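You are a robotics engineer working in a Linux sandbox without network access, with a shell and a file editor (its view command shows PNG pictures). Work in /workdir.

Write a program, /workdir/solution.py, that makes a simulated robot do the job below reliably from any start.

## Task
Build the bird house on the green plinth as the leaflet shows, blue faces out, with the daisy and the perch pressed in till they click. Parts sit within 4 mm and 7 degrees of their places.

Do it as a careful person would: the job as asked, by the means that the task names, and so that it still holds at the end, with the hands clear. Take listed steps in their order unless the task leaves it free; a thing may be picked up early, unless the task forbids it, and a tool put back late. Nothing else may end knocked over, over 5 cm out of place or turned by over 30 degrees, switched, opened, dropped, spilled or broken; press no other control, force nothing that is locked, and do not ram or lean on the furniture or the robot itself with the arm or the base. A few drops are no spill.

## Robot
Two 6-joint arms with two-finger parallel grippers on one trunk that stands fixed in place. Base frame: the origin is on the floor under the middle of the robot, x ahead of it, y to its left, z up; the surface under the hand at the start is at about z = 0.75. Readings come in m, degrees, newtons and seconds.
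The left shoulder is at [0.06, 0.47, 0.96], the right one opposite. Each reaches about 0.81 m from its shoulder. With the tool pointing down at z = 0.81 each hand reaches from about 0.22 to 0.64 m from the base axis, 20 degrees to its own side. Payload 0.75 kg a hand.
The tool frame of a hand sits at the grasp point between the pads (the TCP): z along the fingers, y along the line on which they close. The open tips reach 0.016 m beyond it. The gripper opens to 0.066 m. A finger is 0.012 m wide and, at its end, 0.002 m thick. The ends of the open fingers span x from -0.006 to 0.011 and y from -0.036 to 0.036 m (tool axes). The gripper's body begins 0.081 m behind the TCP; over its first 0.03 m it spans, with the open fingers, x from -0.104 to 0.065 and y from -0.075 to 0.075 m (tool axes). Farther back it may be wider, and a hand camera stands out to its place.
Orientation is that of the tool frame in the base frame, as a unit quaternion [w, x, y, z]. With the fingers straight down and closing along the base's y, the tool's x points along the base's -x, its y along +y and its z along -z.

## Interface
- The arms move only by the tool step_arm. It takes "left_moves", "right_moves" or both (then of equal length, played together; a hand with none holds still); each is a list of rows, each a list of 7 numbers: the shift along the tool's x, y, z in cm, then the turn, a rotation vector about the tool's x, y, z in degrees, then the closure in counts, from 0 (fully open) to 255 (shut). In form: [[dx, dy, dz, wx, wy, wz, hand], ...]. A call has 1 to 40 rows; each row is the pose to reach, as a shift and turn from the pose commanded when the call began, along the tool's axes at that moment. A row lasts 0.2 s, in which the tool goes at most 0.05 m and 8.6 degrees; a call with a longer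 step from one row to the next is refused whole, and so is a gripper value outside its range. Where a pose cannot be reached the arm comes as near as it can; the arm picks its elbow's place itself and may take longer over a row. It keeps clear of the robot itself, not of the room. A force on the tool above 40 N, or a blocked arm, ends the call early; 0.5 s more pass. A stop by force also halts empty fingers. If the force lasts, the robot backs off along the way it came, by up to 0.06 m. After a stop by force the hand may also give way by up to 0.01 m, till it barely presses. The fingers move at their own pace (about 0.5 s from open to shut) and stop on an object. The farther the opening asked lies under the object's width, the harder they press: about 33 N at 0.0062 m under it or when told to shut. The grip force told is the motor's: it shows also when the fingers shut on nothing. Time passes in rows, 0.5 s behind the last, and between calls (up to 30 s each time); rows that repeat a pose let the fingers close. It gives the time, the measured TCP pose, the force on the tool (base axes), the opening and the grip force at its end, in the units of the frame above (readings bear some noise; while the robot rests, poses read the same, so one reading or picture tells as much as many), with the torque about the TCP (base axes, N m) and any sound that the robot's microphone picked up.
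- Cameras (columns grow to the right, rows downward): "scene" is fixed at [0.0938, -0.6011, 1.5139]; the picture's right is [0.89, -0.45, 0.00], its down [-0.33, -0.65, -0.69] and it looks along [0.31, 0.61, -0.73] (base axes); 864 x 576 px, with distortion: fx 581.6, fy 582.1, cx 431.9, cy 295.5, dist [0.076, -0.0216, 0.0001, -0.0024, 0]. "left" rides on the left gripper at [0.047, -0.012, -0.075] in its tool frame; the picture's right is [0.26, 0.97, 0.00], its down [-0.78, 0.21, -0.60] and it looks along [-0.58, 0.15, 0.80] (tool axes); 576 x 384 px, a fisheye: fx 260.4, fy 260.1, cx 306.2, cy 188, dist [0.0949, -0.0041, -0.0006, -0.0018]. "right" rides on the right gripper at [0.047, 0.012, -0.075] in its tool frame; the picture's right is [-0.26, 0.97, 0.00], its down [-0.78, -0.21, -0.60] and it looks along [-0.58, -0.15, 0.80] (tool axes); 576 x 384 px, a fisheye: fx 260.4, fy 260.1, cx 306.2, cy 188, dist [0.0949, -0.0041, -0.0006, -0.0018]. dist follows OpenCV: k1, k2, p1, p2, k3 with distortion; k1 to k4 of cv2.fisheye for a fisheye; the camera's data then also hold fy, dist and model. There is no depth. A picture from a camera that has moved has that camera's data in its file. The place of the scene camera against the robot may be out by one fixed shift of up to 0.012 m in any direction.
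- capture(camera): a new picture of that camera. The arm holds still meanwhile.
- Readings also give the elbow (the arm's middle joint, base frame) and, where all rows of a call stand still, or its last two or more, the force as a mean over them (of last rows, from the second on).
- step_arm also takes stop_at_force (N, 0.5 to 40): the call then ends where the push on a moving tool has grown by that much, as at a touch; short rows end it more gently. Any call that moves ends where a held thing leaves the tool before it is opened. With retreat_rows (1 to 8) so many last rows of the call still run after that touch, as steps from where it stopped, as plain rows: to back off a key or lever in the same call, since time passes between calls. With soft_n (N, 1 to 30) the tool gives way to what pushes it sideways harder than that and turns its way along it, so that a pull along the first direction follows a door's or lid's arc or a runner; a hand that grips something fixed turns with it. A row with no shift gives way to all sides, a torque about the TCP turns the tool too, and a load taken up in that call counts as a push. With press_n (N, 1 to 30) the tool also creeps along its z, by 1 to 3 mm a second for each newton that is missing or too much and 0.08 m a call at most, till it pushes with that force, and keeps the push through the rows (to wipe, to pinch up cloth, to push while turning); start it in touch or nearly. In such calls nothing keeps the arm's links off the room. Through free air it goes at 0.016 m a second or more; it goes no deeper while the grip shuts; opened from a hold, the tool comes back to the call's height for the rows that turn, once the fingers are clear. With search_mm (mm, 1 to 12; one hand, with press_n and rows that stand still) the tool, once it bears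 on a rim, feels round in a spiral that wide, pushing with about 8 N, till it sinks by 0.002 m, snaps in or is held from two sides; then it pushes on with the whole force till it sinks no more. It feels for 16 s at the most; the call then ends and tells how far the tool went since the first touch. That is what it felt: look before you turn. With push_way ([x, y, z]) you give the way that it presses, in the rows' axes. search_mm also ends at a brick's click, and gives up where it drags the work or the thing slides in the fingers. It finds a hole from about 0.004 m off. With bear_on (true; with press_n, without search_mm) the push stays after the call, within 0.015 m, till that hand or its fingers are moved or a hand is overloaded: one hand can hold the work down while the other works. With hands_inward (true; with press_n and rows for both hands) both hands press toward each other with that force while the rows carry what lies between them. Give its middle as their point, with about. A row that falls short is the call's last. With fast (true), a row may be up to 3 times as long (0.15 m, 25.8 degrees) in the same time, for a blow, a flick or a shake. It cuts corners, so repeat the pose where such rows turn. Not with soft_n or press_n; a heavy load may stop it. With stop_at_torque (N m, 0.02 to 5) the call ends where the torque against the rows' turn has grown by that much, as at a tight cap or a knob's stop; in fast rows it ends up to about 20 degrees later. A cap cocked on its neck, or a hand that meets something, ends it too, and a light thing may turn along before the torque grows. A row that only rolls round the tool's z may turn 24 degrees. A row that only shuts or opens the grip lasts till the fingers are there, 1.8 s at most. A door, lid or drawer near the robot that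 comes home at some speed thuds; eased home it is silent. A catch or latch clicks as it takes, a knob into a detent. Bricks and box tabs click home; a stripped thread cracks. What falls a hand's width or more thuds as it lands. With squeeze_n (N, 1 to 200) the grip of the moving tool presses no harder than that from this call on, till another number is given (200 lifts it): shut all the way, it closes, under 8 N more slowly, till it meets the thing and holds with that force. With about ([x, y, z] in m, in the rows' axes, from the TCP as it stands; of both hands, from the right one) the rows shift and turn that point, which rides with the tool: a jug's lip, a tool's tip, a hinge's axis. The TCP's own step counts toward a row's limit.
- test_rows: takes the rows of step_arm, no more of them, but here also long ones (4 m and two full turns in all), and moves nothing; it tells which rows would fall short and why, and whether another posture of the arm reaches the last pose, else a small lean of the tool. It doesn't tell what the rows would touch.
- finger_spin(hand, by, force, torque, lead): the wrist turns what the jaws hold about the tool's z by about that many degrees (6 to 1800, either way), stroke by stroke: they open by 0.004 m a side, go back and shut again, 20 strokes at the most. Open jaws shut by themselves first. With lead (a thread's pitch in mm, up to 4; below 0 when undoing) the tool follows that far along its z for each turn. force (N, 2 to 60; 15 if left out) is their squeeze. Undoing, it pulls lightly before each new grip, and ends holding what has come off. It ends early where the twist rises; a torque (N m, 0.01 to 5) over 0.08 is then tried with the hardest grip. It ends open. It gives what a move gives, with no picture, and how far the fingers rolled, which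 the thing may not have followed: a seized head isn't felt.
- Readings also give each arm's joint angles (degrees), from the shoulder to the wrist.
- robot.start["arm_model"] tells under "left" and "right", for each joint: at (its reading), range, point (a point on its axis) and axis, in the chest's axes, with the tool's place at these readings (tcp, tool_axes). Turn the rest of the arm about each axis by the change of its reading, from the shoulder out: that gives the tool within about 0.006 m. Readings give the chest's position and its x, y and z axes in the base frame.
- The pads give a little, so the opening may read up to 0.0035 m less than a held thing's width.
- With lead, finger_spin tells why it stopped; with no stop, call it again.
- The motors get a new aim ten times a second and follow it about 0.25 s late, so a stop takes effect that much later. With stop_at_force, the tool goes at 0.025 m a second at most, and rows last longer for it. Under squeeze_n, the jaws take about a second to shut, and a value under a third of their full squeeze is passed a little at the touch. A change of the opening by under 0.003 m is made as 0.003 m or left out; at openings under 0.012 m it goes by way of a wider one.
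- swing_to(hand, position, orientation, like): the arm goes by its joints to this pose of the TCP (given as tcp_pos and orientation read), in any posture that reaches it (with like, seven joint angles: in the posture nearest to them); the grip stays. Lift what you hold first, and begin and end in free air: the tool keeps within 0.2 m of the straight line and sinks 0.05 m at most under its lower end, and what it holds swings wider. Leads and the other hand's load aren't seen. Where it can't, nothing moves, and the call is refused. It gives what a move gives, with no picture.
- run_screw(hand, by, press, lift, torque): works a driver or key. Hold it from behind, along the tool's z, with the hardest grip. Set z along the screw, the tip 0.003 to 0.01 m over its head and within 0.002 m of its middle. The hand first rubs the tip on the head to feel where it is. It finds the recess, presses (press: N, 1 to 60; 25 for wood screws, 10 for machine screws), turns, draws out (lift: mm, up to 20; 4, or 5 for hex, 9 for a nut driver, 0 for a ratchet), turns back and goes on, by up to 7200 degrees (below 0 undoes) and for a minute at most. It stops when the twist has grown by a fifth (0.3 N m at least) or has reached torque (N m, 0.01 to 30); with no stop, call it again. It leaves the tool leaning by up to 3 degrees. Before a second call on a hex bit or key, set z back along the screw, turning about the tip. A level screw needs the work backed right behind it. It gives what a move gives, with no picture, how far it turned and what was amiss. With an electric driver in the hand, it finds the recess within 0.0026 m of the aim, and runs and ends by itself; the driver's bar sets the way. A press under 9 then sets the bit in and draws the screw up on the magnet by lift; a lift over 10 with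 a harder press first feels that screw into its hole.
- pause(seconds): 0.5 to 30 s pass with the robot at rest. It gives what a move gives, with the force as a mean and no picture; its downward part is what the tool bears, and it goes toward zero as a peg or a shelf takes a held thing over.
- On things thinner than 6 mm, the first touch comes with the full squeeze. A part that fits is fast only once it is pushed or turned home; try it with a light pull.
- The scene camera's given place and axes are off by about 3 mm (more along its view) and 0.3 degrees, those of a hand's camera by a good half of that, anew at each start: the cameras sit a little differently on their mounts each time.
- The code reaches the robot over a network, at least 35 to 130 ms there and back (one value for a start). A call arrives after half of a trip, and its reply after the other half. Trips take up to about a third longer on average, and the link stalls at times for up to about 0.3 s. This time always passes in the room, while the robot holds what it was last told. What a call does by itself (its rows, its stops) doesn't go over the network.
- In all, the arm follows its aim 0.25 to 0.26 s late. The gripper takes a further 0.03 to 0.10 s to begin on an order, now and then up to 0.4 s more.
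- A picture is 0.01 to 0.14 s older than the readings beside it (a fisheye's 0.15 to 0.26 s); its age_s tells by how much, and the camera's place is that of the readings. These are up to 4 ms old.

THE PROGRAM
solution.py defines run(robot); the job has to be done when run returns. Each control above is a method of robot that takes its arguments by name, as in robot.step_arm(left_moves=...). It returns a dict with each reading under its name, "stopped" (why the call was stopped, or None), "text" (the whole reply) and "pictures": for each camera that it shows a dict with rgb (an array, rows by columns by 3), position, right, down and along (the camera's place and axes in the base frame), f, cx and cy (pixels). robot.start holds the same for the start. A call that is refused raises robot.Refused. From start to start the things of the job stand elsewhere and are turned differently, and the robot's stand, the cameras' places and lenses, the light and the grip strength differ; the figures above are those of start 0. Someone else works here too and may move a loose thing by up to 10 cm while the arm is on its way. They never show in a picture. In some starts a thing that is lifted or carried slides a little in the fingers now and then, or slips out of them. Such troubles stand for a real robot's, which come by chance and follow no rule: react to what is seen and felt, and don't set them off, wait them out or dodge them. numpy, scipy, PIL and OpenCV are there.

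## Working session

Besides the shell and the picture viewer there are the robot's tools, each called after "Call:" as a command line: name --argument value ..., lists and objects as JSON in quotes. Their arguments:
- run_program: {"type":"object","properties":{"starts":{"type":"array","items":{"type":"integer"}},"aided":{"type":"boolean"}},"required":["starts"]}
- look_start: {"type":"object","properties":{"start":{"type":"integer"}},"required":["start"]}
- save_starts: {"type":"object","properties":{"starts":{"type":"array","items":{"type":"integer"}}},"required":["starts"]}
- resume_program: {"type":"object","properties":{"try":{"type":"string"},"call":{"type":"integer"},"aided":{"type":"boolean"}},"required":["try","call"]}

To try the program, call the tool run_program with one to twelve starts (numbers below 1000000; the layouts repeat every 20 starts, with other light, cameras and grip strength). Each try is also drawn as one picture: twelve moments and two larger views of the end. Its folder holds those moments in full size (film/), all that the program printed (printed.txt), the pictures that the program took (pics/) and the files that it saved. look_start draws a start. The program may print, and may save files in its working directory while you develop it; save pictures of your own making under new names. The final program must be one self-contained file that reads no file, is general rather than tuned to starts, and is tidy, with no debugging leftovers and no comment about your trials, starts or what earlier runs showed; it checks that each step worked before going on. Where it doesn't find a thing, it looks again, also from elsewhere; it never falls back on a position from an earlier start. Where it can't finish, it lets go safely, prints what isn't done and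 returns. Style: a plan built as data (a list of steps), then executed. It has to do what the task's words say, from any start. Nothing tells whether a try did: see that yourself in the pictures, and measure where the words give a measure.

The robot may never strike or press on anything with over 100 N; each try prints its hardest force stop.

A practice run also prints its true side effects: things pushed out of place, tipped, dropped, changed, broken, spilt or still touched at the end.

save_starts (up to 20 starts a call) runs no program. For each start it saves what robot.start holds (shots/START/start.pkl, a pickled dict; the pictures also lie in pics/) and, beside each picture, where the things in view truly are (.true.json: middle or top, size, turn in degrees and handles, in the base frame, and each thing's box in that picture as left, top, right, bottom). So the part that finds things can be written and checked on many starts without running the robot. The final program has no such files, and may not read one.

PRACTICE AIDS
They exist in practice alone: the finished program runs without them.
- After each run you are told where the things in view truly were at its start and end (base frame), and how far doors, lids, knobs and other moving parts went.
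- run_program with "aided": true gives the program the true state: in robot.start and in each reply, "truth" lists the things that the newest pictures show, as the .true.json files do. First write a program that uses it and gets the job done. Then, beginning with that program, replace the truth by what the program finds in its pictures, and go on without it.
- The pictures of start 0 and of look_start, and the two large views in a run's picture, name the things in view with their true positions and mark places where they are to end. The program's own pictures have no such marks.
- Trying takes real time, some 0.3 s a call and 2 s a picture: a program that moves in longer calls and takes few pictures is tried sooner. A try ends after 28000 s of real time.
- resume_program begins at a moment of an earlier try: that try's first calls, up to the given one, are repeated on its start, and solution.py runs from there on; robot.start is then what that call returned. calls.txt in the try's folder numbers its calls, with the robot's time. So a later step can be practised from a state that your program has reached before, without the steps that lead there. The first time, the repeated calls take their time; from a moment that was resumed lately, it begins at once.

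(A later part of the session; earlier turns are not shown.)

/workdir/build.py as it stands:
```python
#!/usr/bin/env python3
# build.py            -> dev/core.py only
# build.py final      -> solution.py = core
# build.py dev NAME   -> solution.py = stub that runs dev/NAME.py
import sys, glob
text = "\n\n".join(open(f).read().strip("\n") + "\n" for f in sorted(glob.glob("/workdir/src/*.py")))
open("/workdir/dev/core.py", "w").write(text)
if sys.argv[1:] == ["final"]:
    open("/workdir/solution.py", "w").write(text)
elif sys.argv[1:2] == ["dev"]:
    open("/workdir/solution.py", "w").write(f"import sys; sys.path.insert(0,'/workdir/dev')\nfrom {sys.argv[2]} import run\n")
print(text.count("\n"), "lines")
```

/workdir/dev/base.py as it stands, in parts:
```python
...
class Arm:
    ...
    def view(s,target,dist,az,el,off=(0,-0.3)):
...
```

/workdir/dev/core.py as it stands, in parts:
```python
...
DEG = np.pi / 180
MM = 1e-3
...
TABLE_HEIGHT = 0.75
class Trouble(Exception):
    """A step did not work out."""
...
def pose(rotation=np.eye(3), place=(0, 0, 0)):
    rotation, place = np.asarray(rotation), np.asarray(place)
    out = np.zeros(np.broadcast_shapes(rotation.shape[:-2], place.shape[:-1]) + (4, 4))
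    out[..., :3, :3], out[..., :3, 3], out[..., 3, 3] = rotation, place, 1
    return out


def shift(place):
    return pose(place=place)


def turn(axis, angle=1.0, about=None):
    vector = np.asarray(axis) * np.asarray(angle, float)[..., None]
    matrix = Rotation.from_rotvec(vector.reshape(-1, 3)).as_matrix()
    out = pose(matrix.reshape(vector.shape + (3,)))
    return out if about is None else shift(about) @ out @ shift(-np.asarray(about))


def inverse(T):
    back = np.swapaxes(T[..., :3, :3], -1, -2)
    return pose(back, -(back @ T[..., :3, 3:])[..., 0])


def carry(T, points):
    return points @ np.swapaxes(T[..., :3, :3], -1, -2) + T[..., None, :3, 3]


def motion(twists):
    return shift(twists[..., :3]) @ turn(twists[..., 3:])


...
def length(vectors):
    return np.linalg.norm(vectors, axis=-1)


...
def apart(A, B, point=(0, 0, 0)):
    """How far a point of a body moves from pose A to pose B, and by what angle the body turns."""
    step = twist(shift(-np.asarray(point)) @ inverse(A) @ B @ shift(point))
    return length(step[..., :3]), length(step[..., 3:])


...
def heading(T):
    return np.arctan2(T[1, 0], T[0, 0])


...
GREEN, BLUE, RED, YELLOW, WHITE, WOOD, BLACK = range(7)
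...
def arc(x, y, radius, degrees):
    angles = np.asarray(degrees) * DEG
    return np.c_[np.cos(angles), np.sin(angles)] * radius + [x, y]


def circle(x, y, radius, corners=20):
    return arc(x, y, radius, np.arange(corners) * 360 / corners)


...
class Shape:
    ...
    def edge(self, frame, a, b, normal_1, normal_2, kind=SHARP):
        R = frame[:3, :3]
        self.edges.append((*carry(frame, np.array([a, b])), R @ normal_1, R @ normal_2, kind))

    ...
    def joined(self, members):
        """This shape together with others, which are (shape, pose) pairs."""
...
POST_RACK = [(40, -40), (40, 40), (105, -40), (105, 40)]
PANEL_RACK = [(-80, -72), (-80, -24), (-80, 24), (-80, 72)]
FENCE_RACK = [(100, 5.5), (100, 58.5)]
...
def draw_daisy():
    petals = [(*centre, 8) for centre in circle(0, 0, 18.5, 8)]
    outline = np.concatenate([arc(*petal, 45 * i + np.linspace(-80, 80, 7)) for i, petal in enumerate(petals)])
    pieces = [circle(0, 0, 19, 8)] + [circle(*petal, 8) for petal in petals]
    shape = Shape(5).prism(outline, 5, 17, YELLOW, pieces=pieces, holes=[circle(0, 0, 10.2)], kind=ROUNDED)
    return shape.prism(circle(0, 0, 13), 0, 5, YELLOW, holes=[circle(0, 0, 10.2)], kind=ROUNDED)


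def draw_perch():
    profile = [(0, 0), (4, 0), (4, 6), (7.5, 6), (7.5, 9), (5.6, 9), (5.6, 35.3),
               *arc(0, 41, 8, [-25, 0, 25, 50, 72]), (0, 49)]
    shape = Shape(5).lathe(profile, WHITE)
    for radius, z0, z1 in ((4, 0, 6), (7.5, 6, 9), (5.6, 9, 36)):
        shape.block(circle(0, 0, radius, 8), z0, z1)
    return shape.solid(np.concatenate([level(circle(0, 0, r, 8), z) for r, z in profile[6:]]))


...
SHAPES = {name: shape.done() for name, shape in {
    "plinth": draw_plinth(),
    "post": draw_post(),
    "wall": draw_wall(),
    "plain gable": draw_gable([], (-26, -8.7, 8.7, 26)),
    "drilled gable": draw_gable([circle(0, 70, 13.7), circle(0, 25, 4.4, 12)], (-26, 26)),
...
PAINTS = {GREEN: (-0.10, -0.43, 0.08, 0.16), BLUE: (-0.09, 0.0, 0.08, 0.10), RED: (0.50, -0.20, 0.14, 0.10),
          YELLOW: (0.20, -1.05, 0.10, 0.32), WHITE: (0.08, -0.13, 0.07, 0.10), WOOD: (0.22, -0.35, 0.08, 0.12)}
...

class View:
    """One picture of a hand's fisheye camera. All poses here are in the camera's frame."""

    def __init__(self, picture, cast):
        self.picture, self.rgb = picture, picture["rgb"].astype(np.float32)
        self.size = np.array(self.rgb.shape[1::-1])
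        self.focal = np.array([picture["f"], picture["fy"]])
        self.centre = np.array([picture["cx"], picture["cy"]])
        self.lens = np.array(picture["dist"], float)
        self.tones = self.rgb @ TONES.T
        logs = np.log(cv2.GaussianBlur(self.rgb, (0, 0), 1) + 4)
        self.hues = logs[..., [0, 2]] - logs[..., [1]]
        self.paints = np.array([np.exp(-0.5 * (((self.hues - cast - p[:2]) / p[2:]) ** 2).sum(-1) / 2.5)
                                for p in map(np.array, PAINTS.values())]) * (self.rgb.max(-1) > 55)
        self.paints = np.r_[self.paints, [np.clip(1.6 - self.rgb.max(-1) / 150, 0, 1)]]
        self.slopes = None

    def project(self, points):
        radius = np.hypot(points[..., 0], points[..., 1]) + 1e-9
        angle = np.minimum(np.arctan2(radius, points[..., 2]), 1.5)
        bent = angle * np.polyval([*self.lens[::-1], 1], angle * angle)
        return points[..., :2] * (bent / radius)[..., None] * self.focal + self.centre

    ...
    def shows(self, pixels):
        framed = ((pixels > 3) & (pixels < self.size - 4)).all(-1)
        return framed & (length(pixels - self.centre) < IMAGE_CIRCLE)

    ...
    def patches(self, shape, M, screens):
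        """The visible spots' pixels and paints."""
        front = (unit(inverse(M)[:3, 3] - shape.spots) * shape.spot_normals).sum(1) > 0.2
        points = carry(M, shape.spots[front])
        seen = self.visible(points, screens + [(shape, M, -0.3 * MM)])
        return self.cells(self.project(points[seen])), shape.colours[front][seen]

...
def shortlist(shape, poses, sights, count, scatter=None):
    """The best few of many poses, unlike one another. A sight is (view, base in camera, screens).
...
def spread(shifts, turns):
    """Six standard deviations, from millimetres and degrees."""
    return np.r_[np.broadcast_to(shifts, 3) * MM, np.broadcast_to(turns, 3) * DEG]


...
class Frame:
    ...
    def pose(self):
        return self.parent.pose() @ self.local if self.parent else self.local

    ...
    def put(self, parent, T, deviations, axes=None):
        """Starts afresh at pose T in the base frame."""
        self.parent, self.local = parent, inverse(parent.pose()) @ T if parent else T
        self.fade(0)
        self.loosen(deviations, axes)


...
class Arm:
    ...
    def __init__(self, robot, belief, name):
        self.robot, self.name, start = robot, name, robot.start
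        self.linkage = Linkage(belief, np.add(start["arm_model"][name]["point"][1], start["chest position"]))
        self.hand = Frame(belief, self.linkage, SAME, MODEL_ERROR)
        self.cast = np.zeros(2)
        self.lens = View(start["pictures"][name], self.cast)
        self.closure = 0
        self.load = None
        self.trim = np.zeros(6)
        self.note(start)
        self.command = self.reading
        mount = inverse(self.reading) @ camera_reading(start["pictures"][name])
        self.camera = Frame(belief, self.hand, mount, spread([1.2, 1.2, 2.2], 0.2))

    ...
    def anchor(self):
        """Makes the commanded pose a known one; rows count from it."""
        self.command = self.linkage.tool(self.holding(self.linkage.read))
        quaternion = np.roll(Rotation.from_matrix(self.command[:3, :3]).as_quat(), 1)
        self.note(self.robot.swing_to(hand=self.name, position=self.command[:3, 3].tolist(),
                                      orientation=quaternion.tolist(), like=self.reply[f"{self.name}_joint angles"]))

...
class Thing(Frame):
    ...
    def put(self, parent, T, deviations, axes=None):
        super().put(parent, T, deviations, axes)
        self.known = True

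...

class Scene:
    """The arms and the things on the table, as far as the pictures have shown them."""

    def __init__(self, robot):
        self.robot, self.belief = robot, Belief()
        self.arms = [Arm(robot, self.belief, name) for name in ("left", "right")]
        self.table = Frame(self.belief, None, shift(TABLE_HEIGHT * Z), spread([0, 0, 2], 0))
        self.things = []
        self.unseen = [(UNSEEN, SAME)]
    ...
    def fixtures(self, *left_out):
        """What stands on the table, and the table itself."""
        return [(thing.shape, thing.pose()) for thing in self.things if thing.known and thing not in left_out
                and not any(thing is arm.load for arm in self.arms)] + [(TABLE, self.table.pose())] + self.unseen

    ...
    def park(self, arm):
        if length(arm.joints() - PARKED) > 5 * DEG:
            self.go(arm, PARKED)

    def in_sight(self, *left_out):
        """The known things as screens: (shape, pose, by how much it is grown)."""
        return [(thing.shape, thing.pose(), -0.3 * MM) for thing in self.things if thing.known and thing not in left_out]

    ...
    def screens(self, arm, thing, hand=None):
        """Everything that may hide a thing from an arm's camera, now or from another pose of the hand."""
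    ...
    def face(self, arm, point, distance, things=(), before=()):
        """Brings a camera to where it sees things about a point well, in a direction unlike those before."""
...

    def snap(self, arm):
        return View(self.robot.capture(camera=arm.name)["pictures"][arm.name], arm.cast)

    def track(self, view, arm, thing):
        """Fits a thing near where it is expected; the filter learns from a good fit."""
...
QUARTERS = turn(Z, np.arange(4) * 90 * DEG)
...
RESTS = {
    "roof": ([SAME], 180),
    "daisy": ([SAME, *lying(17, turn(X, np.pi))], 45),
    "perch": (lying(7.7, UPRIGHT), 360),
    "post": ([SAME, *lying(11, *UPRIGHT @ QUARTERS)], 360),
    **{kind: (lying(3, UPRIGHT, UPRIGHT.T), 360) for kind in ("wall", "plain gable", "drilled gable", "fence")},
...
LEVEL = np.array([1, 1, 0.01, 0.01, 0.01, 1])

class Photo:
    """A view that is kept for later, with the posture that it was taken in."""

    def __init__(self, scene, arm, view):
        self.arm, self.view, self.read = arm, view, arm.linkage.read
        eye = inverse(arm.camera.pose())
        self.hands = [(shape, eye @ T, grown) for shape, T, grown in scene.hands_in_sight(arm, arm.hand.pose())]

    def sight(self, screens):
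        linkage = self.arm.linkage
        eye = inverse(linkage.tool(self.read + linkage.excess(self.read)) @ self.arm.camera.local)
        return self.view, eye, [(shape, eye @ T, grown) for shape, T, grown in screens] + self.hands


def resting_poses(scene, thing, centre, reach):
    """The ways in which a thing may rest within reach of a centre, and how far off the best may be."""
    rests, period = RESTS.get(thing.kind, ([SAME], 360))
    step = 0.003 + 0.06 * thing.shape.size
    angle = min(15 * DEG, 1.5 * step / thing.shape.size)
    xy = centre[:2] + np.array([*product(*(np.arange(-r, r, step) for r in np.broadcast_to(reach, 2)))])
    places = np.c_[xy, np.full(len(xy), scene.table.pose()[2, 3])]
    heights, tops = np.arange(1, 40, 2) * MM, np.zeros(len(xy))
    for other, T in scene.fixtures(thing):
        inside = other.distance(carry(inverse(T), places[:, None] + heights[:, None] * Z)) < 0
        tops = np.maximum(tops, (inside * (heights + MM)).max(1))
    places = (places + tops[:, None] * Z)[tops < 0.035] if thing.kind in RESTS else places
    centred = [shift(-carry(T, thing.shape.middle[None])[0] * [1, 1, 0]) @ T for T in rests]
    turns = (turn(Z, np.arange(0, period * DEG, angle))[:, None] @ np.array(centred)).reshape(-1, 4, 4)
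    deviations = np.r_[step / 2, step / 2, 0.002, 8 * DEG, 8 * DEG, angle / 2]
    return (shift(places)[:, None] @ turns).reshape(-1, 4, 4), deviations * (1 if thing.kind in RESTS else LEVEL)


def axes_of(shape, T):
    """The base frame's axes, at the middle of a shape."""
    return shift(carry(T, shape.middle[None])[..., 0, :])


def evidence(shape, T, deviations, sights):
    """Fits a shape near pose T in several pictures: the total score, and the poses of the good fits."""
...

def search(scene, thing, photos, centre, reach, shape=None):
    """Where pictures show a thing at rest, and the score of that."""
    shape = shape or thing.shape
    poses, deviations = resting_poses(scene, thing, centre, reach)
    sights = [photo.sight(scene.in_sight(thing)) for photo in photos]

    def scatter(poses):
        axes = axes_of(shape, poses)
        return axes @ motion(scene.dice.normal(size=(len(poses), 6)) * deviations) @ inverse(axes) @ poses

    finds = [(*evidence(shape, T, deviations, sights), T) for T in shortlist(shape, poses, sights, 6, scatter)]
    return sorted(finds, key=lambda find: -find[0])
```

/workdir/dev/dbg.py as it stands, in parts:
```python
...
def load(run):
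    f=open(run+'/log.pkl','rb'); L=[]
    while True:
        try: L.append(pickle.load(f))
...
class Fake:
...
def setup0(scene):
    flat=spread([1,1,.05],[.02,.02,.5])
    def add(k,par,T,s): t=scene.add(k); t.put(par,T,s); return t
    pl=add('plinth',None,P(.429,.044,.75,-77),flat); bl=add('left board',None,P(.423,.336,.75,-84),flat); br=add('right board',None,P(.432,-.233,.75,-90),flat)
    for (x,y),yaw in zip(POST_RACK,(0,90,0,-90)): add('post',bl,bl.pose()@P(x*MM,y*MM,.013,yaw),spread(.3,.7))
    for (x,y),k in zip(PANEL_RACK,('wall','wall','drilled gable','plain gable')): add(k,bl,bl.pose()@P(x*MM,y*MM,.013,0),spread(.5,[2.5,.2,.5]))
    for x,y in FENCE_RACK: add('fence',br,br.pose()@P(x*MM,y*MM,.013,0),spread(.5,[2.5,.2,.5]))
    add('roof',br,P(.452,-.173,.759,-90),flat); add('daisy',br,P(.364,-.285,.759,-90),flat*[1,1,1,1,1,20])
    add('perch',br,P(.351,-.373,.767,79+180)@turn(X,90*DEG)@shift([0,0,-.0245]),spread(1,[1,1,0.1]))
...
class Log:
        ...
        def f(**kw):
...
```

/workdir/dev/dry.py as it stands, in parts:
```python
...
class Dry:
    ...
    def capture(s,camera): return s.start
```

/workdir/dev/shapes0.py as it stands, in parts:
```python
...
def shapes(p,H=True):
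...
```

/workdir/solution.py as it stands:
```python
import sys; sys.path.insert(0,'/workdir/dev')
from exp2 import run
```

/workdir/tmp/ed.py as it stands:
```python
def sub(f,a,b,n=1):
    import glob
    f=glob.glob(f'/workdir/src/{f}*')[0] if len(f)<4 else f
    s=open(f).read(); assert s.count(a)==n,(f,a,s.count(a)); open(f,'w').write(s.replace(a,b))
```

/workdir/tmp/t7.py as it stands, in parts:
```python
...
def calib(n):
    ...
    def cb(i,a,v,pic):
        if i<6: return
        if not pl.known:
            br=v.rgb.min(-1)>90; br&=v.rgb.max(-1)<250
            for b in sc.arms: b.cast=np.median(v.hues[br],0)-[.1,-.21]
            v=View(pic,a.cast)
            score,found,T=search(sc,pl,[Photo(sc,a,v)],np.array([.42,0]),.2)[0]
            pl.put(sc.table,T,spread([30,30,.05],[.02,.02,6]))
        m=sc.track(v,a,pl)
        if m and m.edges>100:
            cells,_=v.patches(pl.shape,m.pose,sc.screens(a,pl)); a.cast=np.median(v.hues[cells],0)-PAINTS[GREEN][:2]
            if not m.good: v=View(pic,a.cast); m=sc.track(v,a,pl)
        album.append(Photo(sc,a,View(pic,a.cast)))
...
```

View /workdir/tmp/o.png

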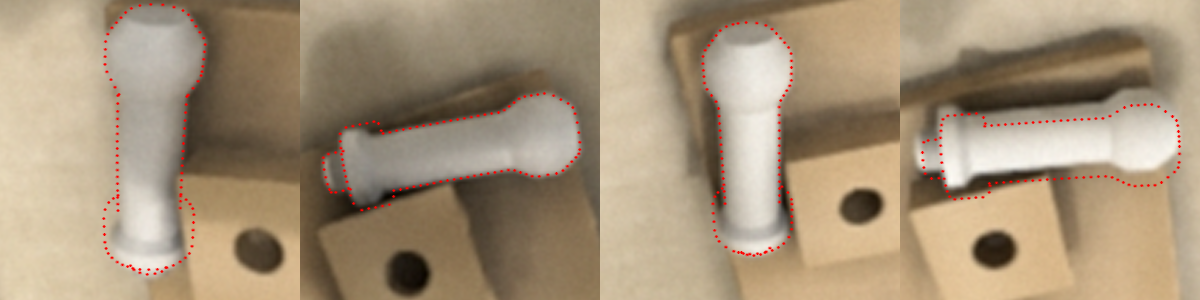

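```bash
cd /workdir; python3 - <<'E'
import sys; sys.path.insert(0,'tmp')
from ed import sub
sub('20','''    profile = [(0, 0), (4, 0), (4, 6), (7.5, 6), (7.5, 9), (5.6, 9), (5.6, 35.3),
               *arc(0, 41, 8, [-25, 0, 25, 50, 72]), (0, 49)]''','''    profile = [(0, 0), (4, 0), (4, 5), (7.5, 5), (7.5, 8), (5.6, 9.5), (5.6, 36), (8, 40), (8, 45), (5, 49), (0, 49)]''')
sub('20','((4, 0, 6), (7.5, 6, 9), (5.6, 9, 36))','((4, 0, 5), (7.5, 5, 8.5), (5.6, 8.5, 36))')
sub('20','(*centre, 8) for','(*centre, 7.5) for')
sub('20','holes=[circle(0, 0, 10.2)]','holes=[circle(0, 0, 9.9)]',2)
sub('30','''class View:
    """One picture of a hand's fisheye camera. All poses here are in the camera's frame."""

    def __init__(self, picture, cast):''','''class View:
    """One picture of a hand's fisheye camera. All poses here are in the camera's frame.

    The cast is the light's hue. If it is not known, the picture is taken to be mostly table top.
    """

    def __init__(self, picture, cast=None):''')
sub('30','''        self.paints = np.array([''','''        lit = (self.rgb.min(-1) > 80) & (self.rgb.max(-1) < 253)
        self.cast = cast = np.median(self.hues[lit], axis=0) - TABLE_HUE if cast is None else cast
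        self.paints = np.array([''')
sub('30','TONES =','TABLE_HUE = (0.10, -0.21)\nTONES =')
sub('60','''        self.cast = np.zeros(2)
        self.lens = View(start["pictures"][name], self.cast)
''','''        self.cast = None
        self.lens = View(start["pictures"][name], np.zeros(2))
''')
s=open('src/72_search.py').read()
i=s.index('class Photo'); j=s.index('def resting_poses'); photo=s[i:j]; s=s[:i]+s[j:]
i=s.index('def search(')
s=s[:i]+'''def search(scene, thing, photos, centre, reach, shape=None):
    """The places where pictures seem to show a thing at rest, as (score, good fits), the best first."""
    shape = shape or thing.shape
    poses, deviations = resting_poses(scene, thing, centre, reach)
    sights = [photo.sight(scene.in_sight(thing)) for photo in photos]

    def scatter(poses):
        axes = axes_of(shape, poses)
        return axes @ motion(scene.dice.normal(size=(len(poses), 6)) * deviations) @ inverse(axes) @ poses

    finds = [evidence(shape, T, deviations, sights) for T in shortlist(shape, poses, sights, 14, scatter)]
    places = []
    for score, fits in sorted(finds, key=lambda find: -find[0]):
        if fits and all(apart(fits[0], other[0], shape.middle)[0] > shape.size for _, other in places):
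            places.append((score, fits))
    return places


def set_down(scene, thing, T, doubt=3):
    """Notes that a thing rests at about pose T. Small things may lie askew on an edge."""
    if thing.shape.size < 0.1:
        thing.put(scene.table, T, spread(doubt, 2 * doubt), axes_of(thing.shape, T))
    else:
        flat = shift([*T[:2, 3], scene.table.pose()[2, 3]]) @ turn(Z, heading(T))
        thing.put(scene.table, flat, spread(doubt, doubt / 2) * LEVEL)


def look_round(scene, point, distance, count, things=(), arm=None):
    """Pictures of a place from several sides, taken by the arm that is nearer."""
    arm, before, photos = arm or scene.arms[int(point[1] < 0)], [], []
    scene.park(scene.other(arm))
    for _ in range(count):
        before.append(scene.face(arm, point, distance, things, before))
        photos.append(scene.observe(arm))
    return photos


def locate(scene, thing, centre, reach, photos=(), shape=None):
    """Finds a thing on the table, if need be with more pictures. A small one is then seen from close by."""
    photos, thing.known = list(photos), False
    for attempt in range(4):
        if attempt or not photos:
            aside = scene.dice.uniform(-0.6, 0.6, 2) * reach * (attempt > 0)
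            photos = photos[-5:] + look_round(scene, np.r_[centre[:2] + aside, TABLE_HEIGHT], 0.3, 3)
        for score, fits in search(scene, thing, photos, centre, reach, shape)[:3]:
            if thing.shape.size < 0.1 and thing.kind in RESTS:
                middle = carry(fits[0], thing.shape.middle[None])[0]
                close = look_round(scene, middle, 0.11 + thing.shape.size, 3)
                score, fits = (search(scene, thing, close, middle, 0.015) or [(0, [])])[0]
            if score > 6 and len(fits) > 1:
                return set_down(scene, thing, fits[0])
    raise Trouble(f"the {thing.kind} is nowhere to be seen")
'''
open('src/72_search.py','w').write(s)
sub('70','class Scene:',photo+'class Scene:')
sub('70','''    def snap(self, arm):
        return View(self.robot.capture(camera=arm.name)["pictures"][arm.name], arm.cast)
''','''    def observe(self, arm, things=None):
        """Takes a picture, and tracks the given things in it, or else all that have exact shapes."""
        photo = Photo(self, arm, View(self.robot.capture(camera=arm.name)["pictures"][arm.name], arm.cast))
        things = [thing for thing in self.things if thing.kind not in ROUGH] if things is None else things
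        photo.matches = {thing: self.track(photo.view, arm, thing) for thing in things if thing.known}
        return photo
''')
sub('70','SIGHT =','ROUGH = ("leaflet", "lamp")\nSIGHT =')
sub('70','''        self.arm, self.view, self.read = arm, view, arm.linkage.read
''','''        self.arm, self.view, self.read = arm, view, arm.linkage.read
        self.matches = {}
''')
sub('70','''    def sight(self, screens):''','''    def shows(self, thing):
        return bool(self.matches.get(thing) and self.matches[thing].good)

    def sight(self, screens):''')
E
cat > src/74_survey.py <<'E'
# ------------------------------------------------------------------------------------ the first look

def at(x, y, z, degrees=0):
    return shift(np.array([x, y, z]) * MM) @ turn(Z, degrees * DEG)


WORKPLACE = np.array([0.4, 0, TABLE_HEIGHT])
PANELS = ("wall", "wall", "drilled gable", "plain gable")
PERCH_BLOCK = at(120, -66, 16)
RACKS = {"left board": [("post", at(*xy, 13)) for xy in POST_RACK] + [("wall", at(*xy, 13)) for xy in PANEL_RACK],
         "right board": [("fence", at(*xy, 13)) for xy in FENCE_RACK]}


def calibrate(scene, arm, plinth):
    """Learns the arm's errors and the light's hue from views of the plinth, which is found on the way."""
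    before, photos = [], []
    for attempt in range(10):
        point = plinth.middle() if plinth.known else WORKPLACE + scene.dice.normal(size=3) * [0.02, 0.04, 0] * attempt
        before.append(scene.face(arm, point, 0.36, [plinth] * plinth.known, before[-3:]))
        photo = scene.observe(arm)
        if not plinth.known:
            for score, fits in search(scene, plinth, [photo], point, 0.2)[:1]:
                if score > 7:
                    set_down(scene, plinth, fits[0], doubt=25)
                    photo.matches[plinth] = scene.track(photo.view, arm, plinth)
        if photo.shows(plinth) and photo.matches[plinth].edges > 120:
            cells = photo.view.patches(plinth.shape, photo.matches[plinth].pose, scene.screens(arm, plinth))[0]
            arm.cast = np.median(photo.view.hues[cells], axis=0) - PAINTS[GREEN][:2]
            photos.append(photo)
        if len(photos) == 3:
            return photos
    raise Trouble(f"the {arm.name} camera does not see the plinth")


def tell_apart(scene, photos, board, parts, places, turns):
    """Settles which of the parts stands at which place of a rack, and which way round."""
    scores = {}
    for (i, place), kind in product(enumerate(places), {part.kind for part in parts}):
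        sights = [photo.sight(scene.in_sight(parts[i])) for photo in photos]
        tries = [(evidence(SHAPES[kind], board.pose() @ place @ T, spread(0.5, 1.5), sights)[0], T) for T in turns]
        scores[i, kind] = max(tries, key=lambda scored: scored[0])
    best = max(permutations(parts), key=lambda order: sum(scores[i, part.kind][0] for i, part in enumerate(order)))
    for i, part in enumerate(best):
        part.put(board, board.pose() @ places[i] @ scores[i, part.kind][1], spread(0.5, [2.5, 1, 1]))


def survey(scene):
    """Finds the plinth, then everything around it."""
    plinth, (left, right), photos = scene.add("plinth"), scene.arms, {}
    for arm in scene.arms:
        arm.anchor()
    for arm, side in ((left, 1), (right, -1)):
        scene.park(scene.other(arm))
        photos[arm] = calibrate(scene, arm, plinth)
        photos[arm] += look_round(scene, plinth.middle() + 0.28 * side * Y, 0.36, 3, arm=arm)
    photos[right] += look_round(scene, plinth.middle() + [0.13, -0.45, 0], 0.4, 2, arm=right)
    centre, boards = plinth.middle(), {}
    locate(scene, scene.add("roof"), centre - 0.25 * Y, 0.2, photos[right])
    for arm, side, (kind, rack) in zip(scene.arms, (1, -1), RACKS.items()):
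        board = boards[arm] = scene.add(kind)
        laden = board.shape.joined([(SHAPES[kind], T) for kind, T in rack])
        locate(scene, board, centre + 0.28 * side * Y, 0.13, photos[arm], laden)
        for (kind, T), panel in zip(rack, PANELS * 2):
            scene.add(panel if kind == "wall" else kind).put(board, board.pose() @ T, spread(0.5, [2.5, 1, 1]))
    for kind, offset in (("leaflet", (0.25, -0.23, 0)), ("lamp", (0.2, -0.55, 0))):
        thing = scene.add(kind)
        for _, fits in search(scene, thing, photos[right], centre + offset, 0.15)[:1]:
            set_down(scene, thing, fits[0])
    scene.unseen = []
    for kind, reach in (("daisy", 0.2), ("perch", 0.22)):
        locate(scene, scene.add(kind), boards[right].middle() - 0.06 * Y, reach, photos[right][-6:])
    board, places = boards[left], [T for _, T in RACKS["left board"]]
    parts = [thing for thing in scene.things if thing.parent is board]
    for which, turns in ((slice(0, 4), QUARTERS), (slice(4, 8), QUARTERS[::2])):
        middle = np.mean([part.middle() for part in parts[which]], axis=0)
        close = look_round(scene, middle, 0.2, 3, parts[which], left)
        tell_apart(scene, close, board, parts[which], places[which], turns)
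E
python3 - <<'E'
import sys; sys.path.insert(0,'tmp')
from ed import sub
sub('00','import product','import permutations, product')
sub('72','''    deviations = np.r_[step / 2''','''    poses = (shift(places)[:, None] @ turns).reshape(-1, 4, 4)
    blocks = [board.pose() @ PERCH_BLOCK for board in scene.all("right board") if thing.kind == "perch"]
    blocks = [T for T in blocks if length(T[:2, 3] - centre[:2]) < 1.5 * np.max(reach)]
    deviations = np.r_[step / 2''')
sub('72','''    return (shift(places)[:, None] @ turns).reshape(-1, 4, 4), deviations''','''    return np.array([*poses, *blocks]), deviations''')
sub('70','''    def other(self, arm):''','''    def all(self, kind):
        return [thing for thing in self.things if thing.kind == kind]

    def other(self, arm):''')
E
cat >> dev/dbg.py <<'E'
import core, time
OUT=[None]
def say(*a):
    if OUT[0] is None: OUT[0]=open('out.txt','w')
    print(*a,file=OUT[0],flush=True)
def report(sc):
    for t in sc.things:
        if t.known:
            T=t.pose(); say(f'  {t.kind:14s}',(t.middle()*1e3).round(1),f'yaw {heading(T)/DEG:.1f} z-axis',T[:3,2].round(2))
def trace(robot):
    o=Scene.observe
    def observe(s,arm,things=None):
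        p=o(s,arm,things); say(f'[{robot.n}] {arm.name[0]} pic',' '.join(f"{t.kind.replace(' ','')[:6]}:{m.edges}/{m.edge_share:.2f}{'' if m.good else f'!{m.colour_share:.1f}'}" for t,m in p.matches.items() if m and m.edges>14)); return p
    Scene.observe=observe
    se=core.search
    def search(sc,t,*a,**k):
        t0=time.time(); r=se(sc,t,*a,**k); say(f'[{robot.n}] search {t.kind} {time.time()-t0:.0f}s',[(round(float(s),1),len(f),(carry(f[0],t.shape.middle[None])[0]*1e3).round().tolist()) for s,f in r[:3]]); return r
    core.search=search
def save(sc,name):
    robot=sc.robot; sc.robot=None
    for a in sc.arms: a.robot=None
    pickle.dump(sc,open(name,'wb')); sc.robot=robot
    for a in sc.arms: a.robot=robot
E
cat > dev/exp2.py <<'E'
from dbg import *
def run(robot):
    robot=Log(robot); trace(robot); sc=Scene(robot)
    try: survey(sc)
    finally: report(sc); save(sc,f'state{robot.n}.pkl')
E
./build.py dev exp2
```

```text
1328 lines
```

Call:
run_program --starts '[0]' --aided true

```text
start 0: the program crashed; ended at 59 s after 32 calls; force stops 0; side effects: none; picture: runs/014_start0/film.png
truly, at the start (base frame, m): bird house plinth middle [0.429, 0.044, 0.763], turned -77.0 degrees; grooved post middle [0.388, 0.292, 0.82], turned -84.0 degrees; grooved post middle [0.467, 0.3, 0.82], turned 6.0 degrees; grooved post middle [0.394, 0.227, 0.82], turned -84.0 degrees; grooved post middle [0.474, 0.236, 0.82], turned -174.0 degrees; side wall middle [0.343, 0.408, 0.81], turned -84.0 degrees; side wall middle [0.391, 0.413, 0.81], turned -84.0 degrees; drilled gable middle [0.442, 0.418, 0.841], turned -84.0 degrees; plain gable middle [0.487, 0.423, 0.841], turned -84.0 degrees; picket fence middle [0.438, -0.333, 0.792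], turned -90.0 degrees; picket fence middle [0.491, -0.333, 0.792], turned -90.0 degrees; pitched roof middle [0.452, -0.173, 0.809], turned -90.0 degrees; daisy ring middle [0.364, -0.285, 0.767], turned -90.0 degrees; perch peg middle [0.351, -0.373, 0.767], turned 79.0 degrees; parts board middle [0.432, -0.233, 0.761], turned -90.0 degrees; leaflet middle [0.65, -0.19, 0.883], turned -90.0 degrees
truly, at the end (base frame, m): bird house plinth middle [0.429, 0.044, 0.763], turned -77.0 degrees; grooved post middle [0.388, 0.292, 0.82], turned -84.0 degrees; grooved post middle [0.467, 0.3, 0.82], turned 6.0 degrees; grooved post middle [0.394, 0.227, 0.82], turned -84.0 degrees; grooved post middle [0.474, 0.236, 0.82], turned -174.0 degrees; side wall middle [0.343, 0.408, 0.81], turned -84.0 degrees; side wall middle [0.391, 0.413, 0.81], turned -84.0 degrees; drilled gable middle [0.442, 0.418, 0.841], turned -84.0 degrees; plain gable middle [0.487, 0.423, 0.841], turned -84.0 degrees; picket fence middle [0.438, -0.333, 0.792], turned -90.0 degrees; picket fence middle [0.491, -0.333, 0.792], turned -90.0 degrees; pitched roof middle [0.452, -0.173, 0.809], turned -90.0 degrees; daisy ring middle [0.364, -0.285, 0.767], turned -90.0 degrees; perch peg middle [0.351, -0.373, 0.767], turned 79.0 degrees; sixty second key middle [0.557, -0.539, 0.849], slid to -0.0 (shut 0.0, open 0.002); thirty second key middle [0.557, -0.509, 0.849], slid to -0.0 (shut 0.0, open 0.002)
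truly, parts that move: thirty second key slides from 0 (shut) to 2 (open) mm: -0 at the start, -0 to -0 on the way, -0 at the end; sixty second key slides from 0 (shut) to 2 (open) mm: -0 at the start, -0 to -0 on the way, -0 at the end
Traceback (most recent call last):
  File "/workdir/dev/exp2.py", line 4, in run
    try: survey(sc)
         ~~~~~~^^^^
  File "/workdir/dev/core.py", line 1309, in survey
    locate(scene, scene.add("roof"), centre - 0.25 * Y, 0.2, photos[right])
    ~~~~~~^^^^^^^^^^^^^^^^^^^^^^^^^^^^^^^^^^^^^^^^^^^^^^^^^^^^^^^^^^^^^^^^^
  File "/workdir/dev/core.py", line 1242, in locate
    for score, fits in search(scene, thing, photos, centre, reach, shape)[:3]:
                       ~~~~~~^^^^^^^^^^^^^^^^^^^^^^^^^^^^^^^^^^^^^^^^^^^^
  File "/workdir/dev/dbg.py", line 75, in search
    t0=time.time(); r=se(sc,t,*a,**k); say(f'[{robot.n}] search {t.kind} {time.time()-t0:.0f}s',[(round(float(s),1),len(f),(carry(f[0],t.shape.middle[None])[0]*1e3).round().tolist()) for s,f in r[:3]]); return r
                      ~~^^^^^^^^^^^^^
  File "/workdir/dev/core.py", line 1208, in search
    finds = [evidence(shape, T, deviations, sights) for T in shortlist(shape, poses, sights, 14, scatter)]
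                                                             ~~~~~~~~~^^^^^^^^^^^^^^^^^^^^^^^^^^^^^^^^^^^
  File "/workdir/dev/core.py", line 592, in shortlist
    poses = best(poses, 1500, 100, 200)
  File "/workdir/dev/core.py", line 577, in best
    scores = [sum(view.rate(shape, eye @ chunk, depth, *effort) for (view, eye, _), depth in zip(sights, depths))
              ~~~^^^^^^^^^^^^^^^^^^^^^^^^^^^^^^^^^^^^^^^^^^^^^^^^^^^^^^^^^^^^^^^^^^^^^^^^^^^^^^^^^^^^^^^^^^^^^^^^
  File "/workdir/dev/core.py", line 577, in <genexpr>
    scores = [sum(view.rate(shape, eye @ chunk, depth, *effort) for (view, eye, _), depth in zip(sights, depths))
                                   ~~~~^~~~~~~
ValueError: matmul: Input operand 1 has a mismatch in its core dimension 0, with gufunc signature (n?,k),(k,m?)->(n?,m?) (size 0 is different from 4)
```

```bash
cd /workdir; cat runs/014_start0/out.txt | cut -c1-250
```

```text
[5] l pic 
[5] search plinth 1s [(11.6, 1, [410.0, 44.0, 758.0])]
[7] l pic plinth:246/0.98
[9] l pic plinth:241/0.99
[11] l pic plinth:170/0.94
[13] l pic plinth:186/0.99
[15] l pic plinth:155/0.93
[18] r pic plinth:273/0.99
[20] r pic plinth:271/1.00
[22] r pic plinth:246/1.00
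[24] r pic 
[26] r pic plinth:153/0.90
[28] r pic plinth:44/0.98
[30] r pic plinth:21/0.99
[32] r pic plinth:51/0.72
  plinth         [432.1  40.6 761.8] yaw -77.4 z-axis [-0.  0.  1.]
```

```bash
cd /workdir; python3 - <<'E'
import sys; sys.path.insert(0,'tmp')
from ed import sub
sub('72','for other, T in scene.fixtures(thing):','for other, T, _ in scene.in_sight(thing):')
E
./build.py dev exp2
```

```text
1328 lines
```

Call:
run_program --starts '[0]' --aided true

```text
start 0: the program ran to its end; ended at 184 s after 70 calls; force stops 0; side effects: none; picture: runs/015_start0/film.png
truly, at the start (base frame, m): bird house plinth middle [0.429, 0.044, 0.763], turned -77.0 degrees; grooved post middle [0.388, 0.292, 0.82], turned -84.0 degrees; grooved post middle [0.467, 0.3, 0.82], turned 6.0 degrees; grooved post middle [0.394, 0.227, 0.82], turned -84.0 degrees; grooved post middle [0.474, 0.236, 0.82], turned -174.0 degrees; side wall middle [0.343, 0.408, 0.81], turned -84.0 degrees; side wall middle [0.391, 0.413, 0.81], turned -84.0 degrees; drilled gable middle [0.442, 0.418, 0.841], turned -84.0 degrees; plain gable middle [0.487, 0.423, 0.841], turned -84.0 degrees; picket fence middle [0.438, -0.333, 0.792], turned -90.0 degrees; picket fence middle [0.491, -0.333, 0.792], turned -90.0 degrees; pitched roof middle [0.452, -0.173, 0.809], turned -90.0 degrees; daisy ring middle [0.364, -0.285, 0.767], turned -90.0 degrees; perch peg middle [0.351, -0.373, 0.767], turned 79.0 degrees; parts board middle [0.432, -0.233, 0.761], turned -90.0 degrees; leaflet middle [0.65, -0.19, 0.883], turned -90.0 degrees
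truly, at the end (base frame, m): bird house plinth middle [0.429, 0.044, 0.763], turned -77.0 degrees; grooved post middle [0.388, 0.292, 0.82], turned -84.0 degrees; grooved post middle [0.467, 0.3, 0.82], turned 6.0 degrees; grooved post middle [0.394, 0.227, 0.82], turned -84.0 degrees; grooved post middle [0.474, 0.236, 0.82], turned -174.0 degrees; side wall middle [0.343, 0.408, 0.81], turned -84.0 degrees; side wall middle [0.391, 0.413, 0.81], turned -84.0 degrees; drilled gable middle [0.442, 0.418, 0.841], turned -84.0 degrees; plain gable middle [0.487, 0.423, 0.841], turned -84.0 degrees; picket fence middle [0.438, -0.333, 0.792], turned -90.0 degrees; picket fence middle [0.491, -0.333, 0.792], turned -90.0 degrees; pitched roof middle [0.452, -0.173, 0.809], turned -90.0 degrees; daisy ring middle [0.364, -0.285, 0.767], turned -90.0 degrees; perch peg middle [0.351, -0.373, 0.767], turned 79.0 degrees; parts board middle [0.423, 0.336, 0.765], turned -84.0 degrees; art brush middle [0.29, -0.54, 0.755], turned -90.0 degrees
truly, parts that move: thirty second key slides from 0 (shut) to 2 (open) mm: -0 at the start, -0 to -0 on the way, -0 at the end; sixty second key slides from 0 (shut) to 2 (open) mm: -0 at the start, -0 to -0 on the way, -0 at the end
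```

```bash
cd /workdir; tail -n +15 runs/015_start0/out.txt | cut -c1-250
```

```text
[32] r pic plinth:50/0.77
[32] search roof 7s [(67.1, 8, [453.0, -177.0, 808.0])]
[32] search left board 7s [(70.4, 6, [430.0, 334.0, 765.0])]
[32] search right board 8s [(76.6, 8, [431.0, -237.0, 762.0])]
[32] search leaflet 7s [(45.0, 8, [651.0, -197.0, 881.0])]
[32] search lamp 7s [(15.7, 4, [597.0, -531.0, 800.0]), (5.9, 3, [511.0, -530.0, 799.0])]
[32] search daisy 6s [(25.3, 6, [361.0, -287.0, 771.0])]
[34] r pic rightb:154/0.85
[36] r pic roof:68/0.62 rightb:204/0.89
[38] r pic roof:68/0.57 rightb:292/0.72 fence:147/0.88 fence:108/0.63
[38] search daisy 1s [(20.7, 3, [360.0, -287.0, 770.0])]
[38] search perch 7s [(8.0, 2, [393.0, -443.0, 754.0])]
[40] r pic rightb:179/0.79
[42] r pic roof:42/0.40!0.8 rightb:240/0.82 fence:114/0.88 fence:111/0.86
[44] r pic rightb:145/0.91
[44] search perch 1s []
[46] r pic plinth:52/0.99 roof:152/0.41!0.9 rightb:220/0.79 fence:44/0.88 fence:42/0.79 daisy:28/0.92
[48] r pic plinth:79/0.85 roof:145/0.18!0.9 leftbo:76/0.90 post:32/0.85 post:32/0.75 post:52/0.61 post:51/0.64 drille:57/0.63 plaing:33/0.70 rightb:251/0.74 fence:84/0.88 fence:82/0.88 daisy:60/0.85
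[50] r pic plinth:81/0.99 roof:176/0.38!0.9 rightb:265/0.90 fence:84/0.82 fence:80/0.73 daisy:70/0.60
[50] search perch 10s [(19.6, 6, [349.0, -378.0, 767.0])]
[52] r pic rightb:239/0.85 fence:152/0.93 fence:137/0.84
[54] r pic rightb:321/0.76 fence:180/0.90 fence:104/0.94
[56] r pic roof:37/0.00!1.0 rightb:199/0.77 fence:49/0.82 daisy:109/0.44!0.8
[56] search perch 2s [(16.3, 3, [348.0, -378.0, 766.0])]
[60] l pic plinth:173/1.00 roof:20/0.00!0.8 leftbo:251/0.83 post:59/0.94 post:57/0.77 post:79/0.91 post:78/0.88 wall:40/0.88 wall:132/0.88 drille:118/0.97 rightb:25/0.93
[62] l pic plinth:111/0.98 leftbo:285/0.88 post:89/0.96 post:127/0.59 post:105/0.99 post:137/0.89 wall:48/0.80 wall:40/0.92 drille:32/0.82
[64] l pic leftbo:274/0.77 post:59/0.86 post:170/0.69 post:195/0.87 post:150/0.68 wall:70/0.94 drille:110/0.91 plaing:68/0.82
[66] l pic leftbo:135/0.91 wall:83/0.84 wall:77/0.89 drille:115/0.74 plaing:130/0.96
[68] l pic leftbo:181/0.87 wall:75/0.70 wall:78/0.93 drille:65/0.90 plaing:150/0.74
[70] l pic plinth:35/0.98 leftbo:192/0.87 post:56/0.95 post:73/0.96 post:125/0.96 wall:105/0.66 wall:147/0.90 drille:197/0.96 plaing:110/0.71
  plinth         [430.7  40.8 761.4] yaw -77.4 z-axis [-0.  0.  1.]
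  roof           [ 466.6 -167.6  798.6] yaw 90.3 z-axis [-0.  0.  1.]
  left board     [428.5 333.3 763.8] yaw -84.8 z-axis [0. 0. 1.]
  post           [392.2 290.  819. ] yaw -85.1 z-axis [0. 0. 1.]
  post           [472.4 296.9 818.8] yaw 4.8 z-axis [0.01 0.   1.  ]
  post           [398.1 225.1 818.8] yaw -84.8 z-axis [0. 0. 1.]
  post           [478.  232.5 818.9] yaw -175.0 z-axis [0. 0. 1.]
  wall           [349.6 406.5 808.8] yaw -84.8 z-axis [0. 0. 1.]
  wall           [397.4 410.8 808.8] yaw -84.8 z-axis [0. 0. 1.]
  drilled gable  [445.2 415.1 839.3] yaw -84.8 z-axis [0. 0. 1.]
  plain gable    [493.  419.4 839.3] yaw -84.8 z-axis [0. 0. 1.]
  right board    [ 430.5 -237.2  759.8] yaw -90.5 z-axis [ 0. -0.  1.]
  fence          [ 435.  -337.1  792.7] yaw -90.4 z-axis [-0.  0.  1.]
  fence          [ 488.3 -337.4  792.3] yaw -90.4 z-axis [-0. -0.  1.]
  leaflet        [ 651.5 -197.1  880. ] yaw -90.6 z-axis [0. 0. 1.]
  lamp           [ 597.3 -530.9  798.7] yaw -90.4 z-axis [-0.  0.  1.]
  daisy          [ 361.2 -287.9  766. ] yaw 44.6 z-axis [ 0.04 -0.06  1.  ]
  perch          [ 348.  -377.5  766.1] yaw -99.9 z-axis [-0.98  0.18 -0.03]
```

```bash
cd /workdir; python3 - <<'E'
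import sys; sys.path.insert(0,'tmp')
from ed import sub
sub('72','''    if thing.shape.size < 0.1:
        thing.put(scene.table, T, spread(doubt, 2 * doubt), axes_of(thing.shape, T))''','''    if thing.kind in RESTS:
        thing.put(scene.table, T, spread(doubt, doubt * 0.05 / thing.shape.size), axes_of(thing.shape, T))''')
sub('72','Small things may lie askew','A loose part may lie askew')
sub('72','''            if thing.shape.size < 0.1 and thing.kind in RESTS:''','''            if thing.shape.size < 0.1 and thing.kind in RESTS:''')
sub('74','''PERCH_BLOCK = at(120, -66, 16)
''','''PERCH_BLOCK = at(120, -66, 16)
''')
E
./build.py; cat > tmp/t10.py <<'E'
import sys; sys.path.insert(0,'dev'); sys.path.insert(0,'tmp')
from dbg import *
import os
src=open('tmp/t7.py').read().split('def at(')[0]
exec(src.replace("score,found,T=search(sc,pl,[Photo(sc,a,v)],np.array([.42,0]),.2)[0]","T=search(sc,pl,[Photo(sc,a,v)],np.array([.42,0]),.2)[0][1][0]"))
TR={2:(.53,-.392,.758),4:(.471,-.546,.758),6:(.36,-.298,.763),10:(.386,-.413,.758),13:(.374,-.22,.767),18:(.331,-.504,.79)}
for n in TR:
    f=f'tmp/sv{n}.pkl'
    if not os.path.exists(f):
        sc,album,pl=calib(n); c=pl.middle()
        for kind,off,reach in (('roof',(0,-.25),.2),('right board',(0,-.28),.13),('leaflet',(.25,-.23),.15),('lamp',(.2,-.55),.15),('daisy',(0,-.35),.2)):
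            t=sc.add(kind); F=search(sc,t,album[6:],c[:2]+off,reach,t.shape.joined([(SHAPES[k],T) for k,T in RACKS.get(kind,[])]) if kind in RACKS else None)
            if F: set_down(sc,t,F[0][1][0])
            for k,T in RACKS.get(kind,[]): sc.add(k).put(t,t.pose()@T,spread(1,1))
        sc.robot=None
        for a in sc.arms: a.robot=None
        pickle.dump((sc,album[6:]),open(f,'wb'))
    sc,album=pickle.load(open(f,'rb')); t=sc.add('perch'); t0=time.time()
    F=search(sc,t,album,sc.all('right board')[0].middle()-.06*Y,.22)
    print(n,f'{time.time()-t0:.0f}s',[(round(float(s),1),len(f),round(float(length(carry(f[0],t.shape.middle[None])[0]-TR[n]))*1e3)) for s,f in F])
E
python3 tmp/t10.py; python3 - <<'E'
import sys; sys.path.insert(0,'tmp')
from ed import sub
sub('30','((15000, 12, 0), (1500, 40, 40))','((60000, 12, 0), (8000, 12, 16), (1500, 40, 50))')
E
./build.py;  python3 tmp/t10.py
```

```text
1328 lines
2 8s [(0.9, 1, 348)]
4 7s [(7.4, 2, 281)]
6 8s [(13.0, 5, 12)]
10 8s [(10.1, 4, 7)]
13 9s [(13.2, 4, 5)]
18 8s [(7.1, 3, 208)]
1328 lines
2 9s [(6.9, 2, 9), (-0.4, 1, 343)]
4 9s [(7.4, 2, 281)]
6 9s [(13.0, 5, 12)]
10 10s [(10.1, 4, 7)]
13 11s [(13.2, 4, 5)]
18 10s [(7.1, 3, 208)]
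```

```bash
cd /workdir; cat > tmp/t11.py <<'E'
import sys; sys.path.insert(0,'dev'); sys.path.insert(0,'tmp')
from dbg import *
rows=[]
for n,pts in ((4,[(.471,-.552,.758),(.511,-.264,.759)]),(18,[(.333,-.505,.79),(.537,-.444,.76)])):
    sc,album=pickle.load(open(f'tmp/sv{n}.pkl','rb'))
    for p in pts:
        row=[]
        for ph in album:
            v,eye,_=ph.sight([]); u=v.project(carry(eye,np.array([p])))[0]; s=2
            A=np.float32([[s,0,90-s*u[0]],[0,s,90-s*u[1]]]); row.append(cv2.warpAffine(np.uint8(v.rgb[...,::-1]),A,(180,180),flags=cv2.INTER_CUBIC))
        rows.append(np.hstack(row))
cv2.imwrite('tmp/o.png',np.vstack(rows))
E
python3 tmp/t11.py
```

```text
(no output)
```

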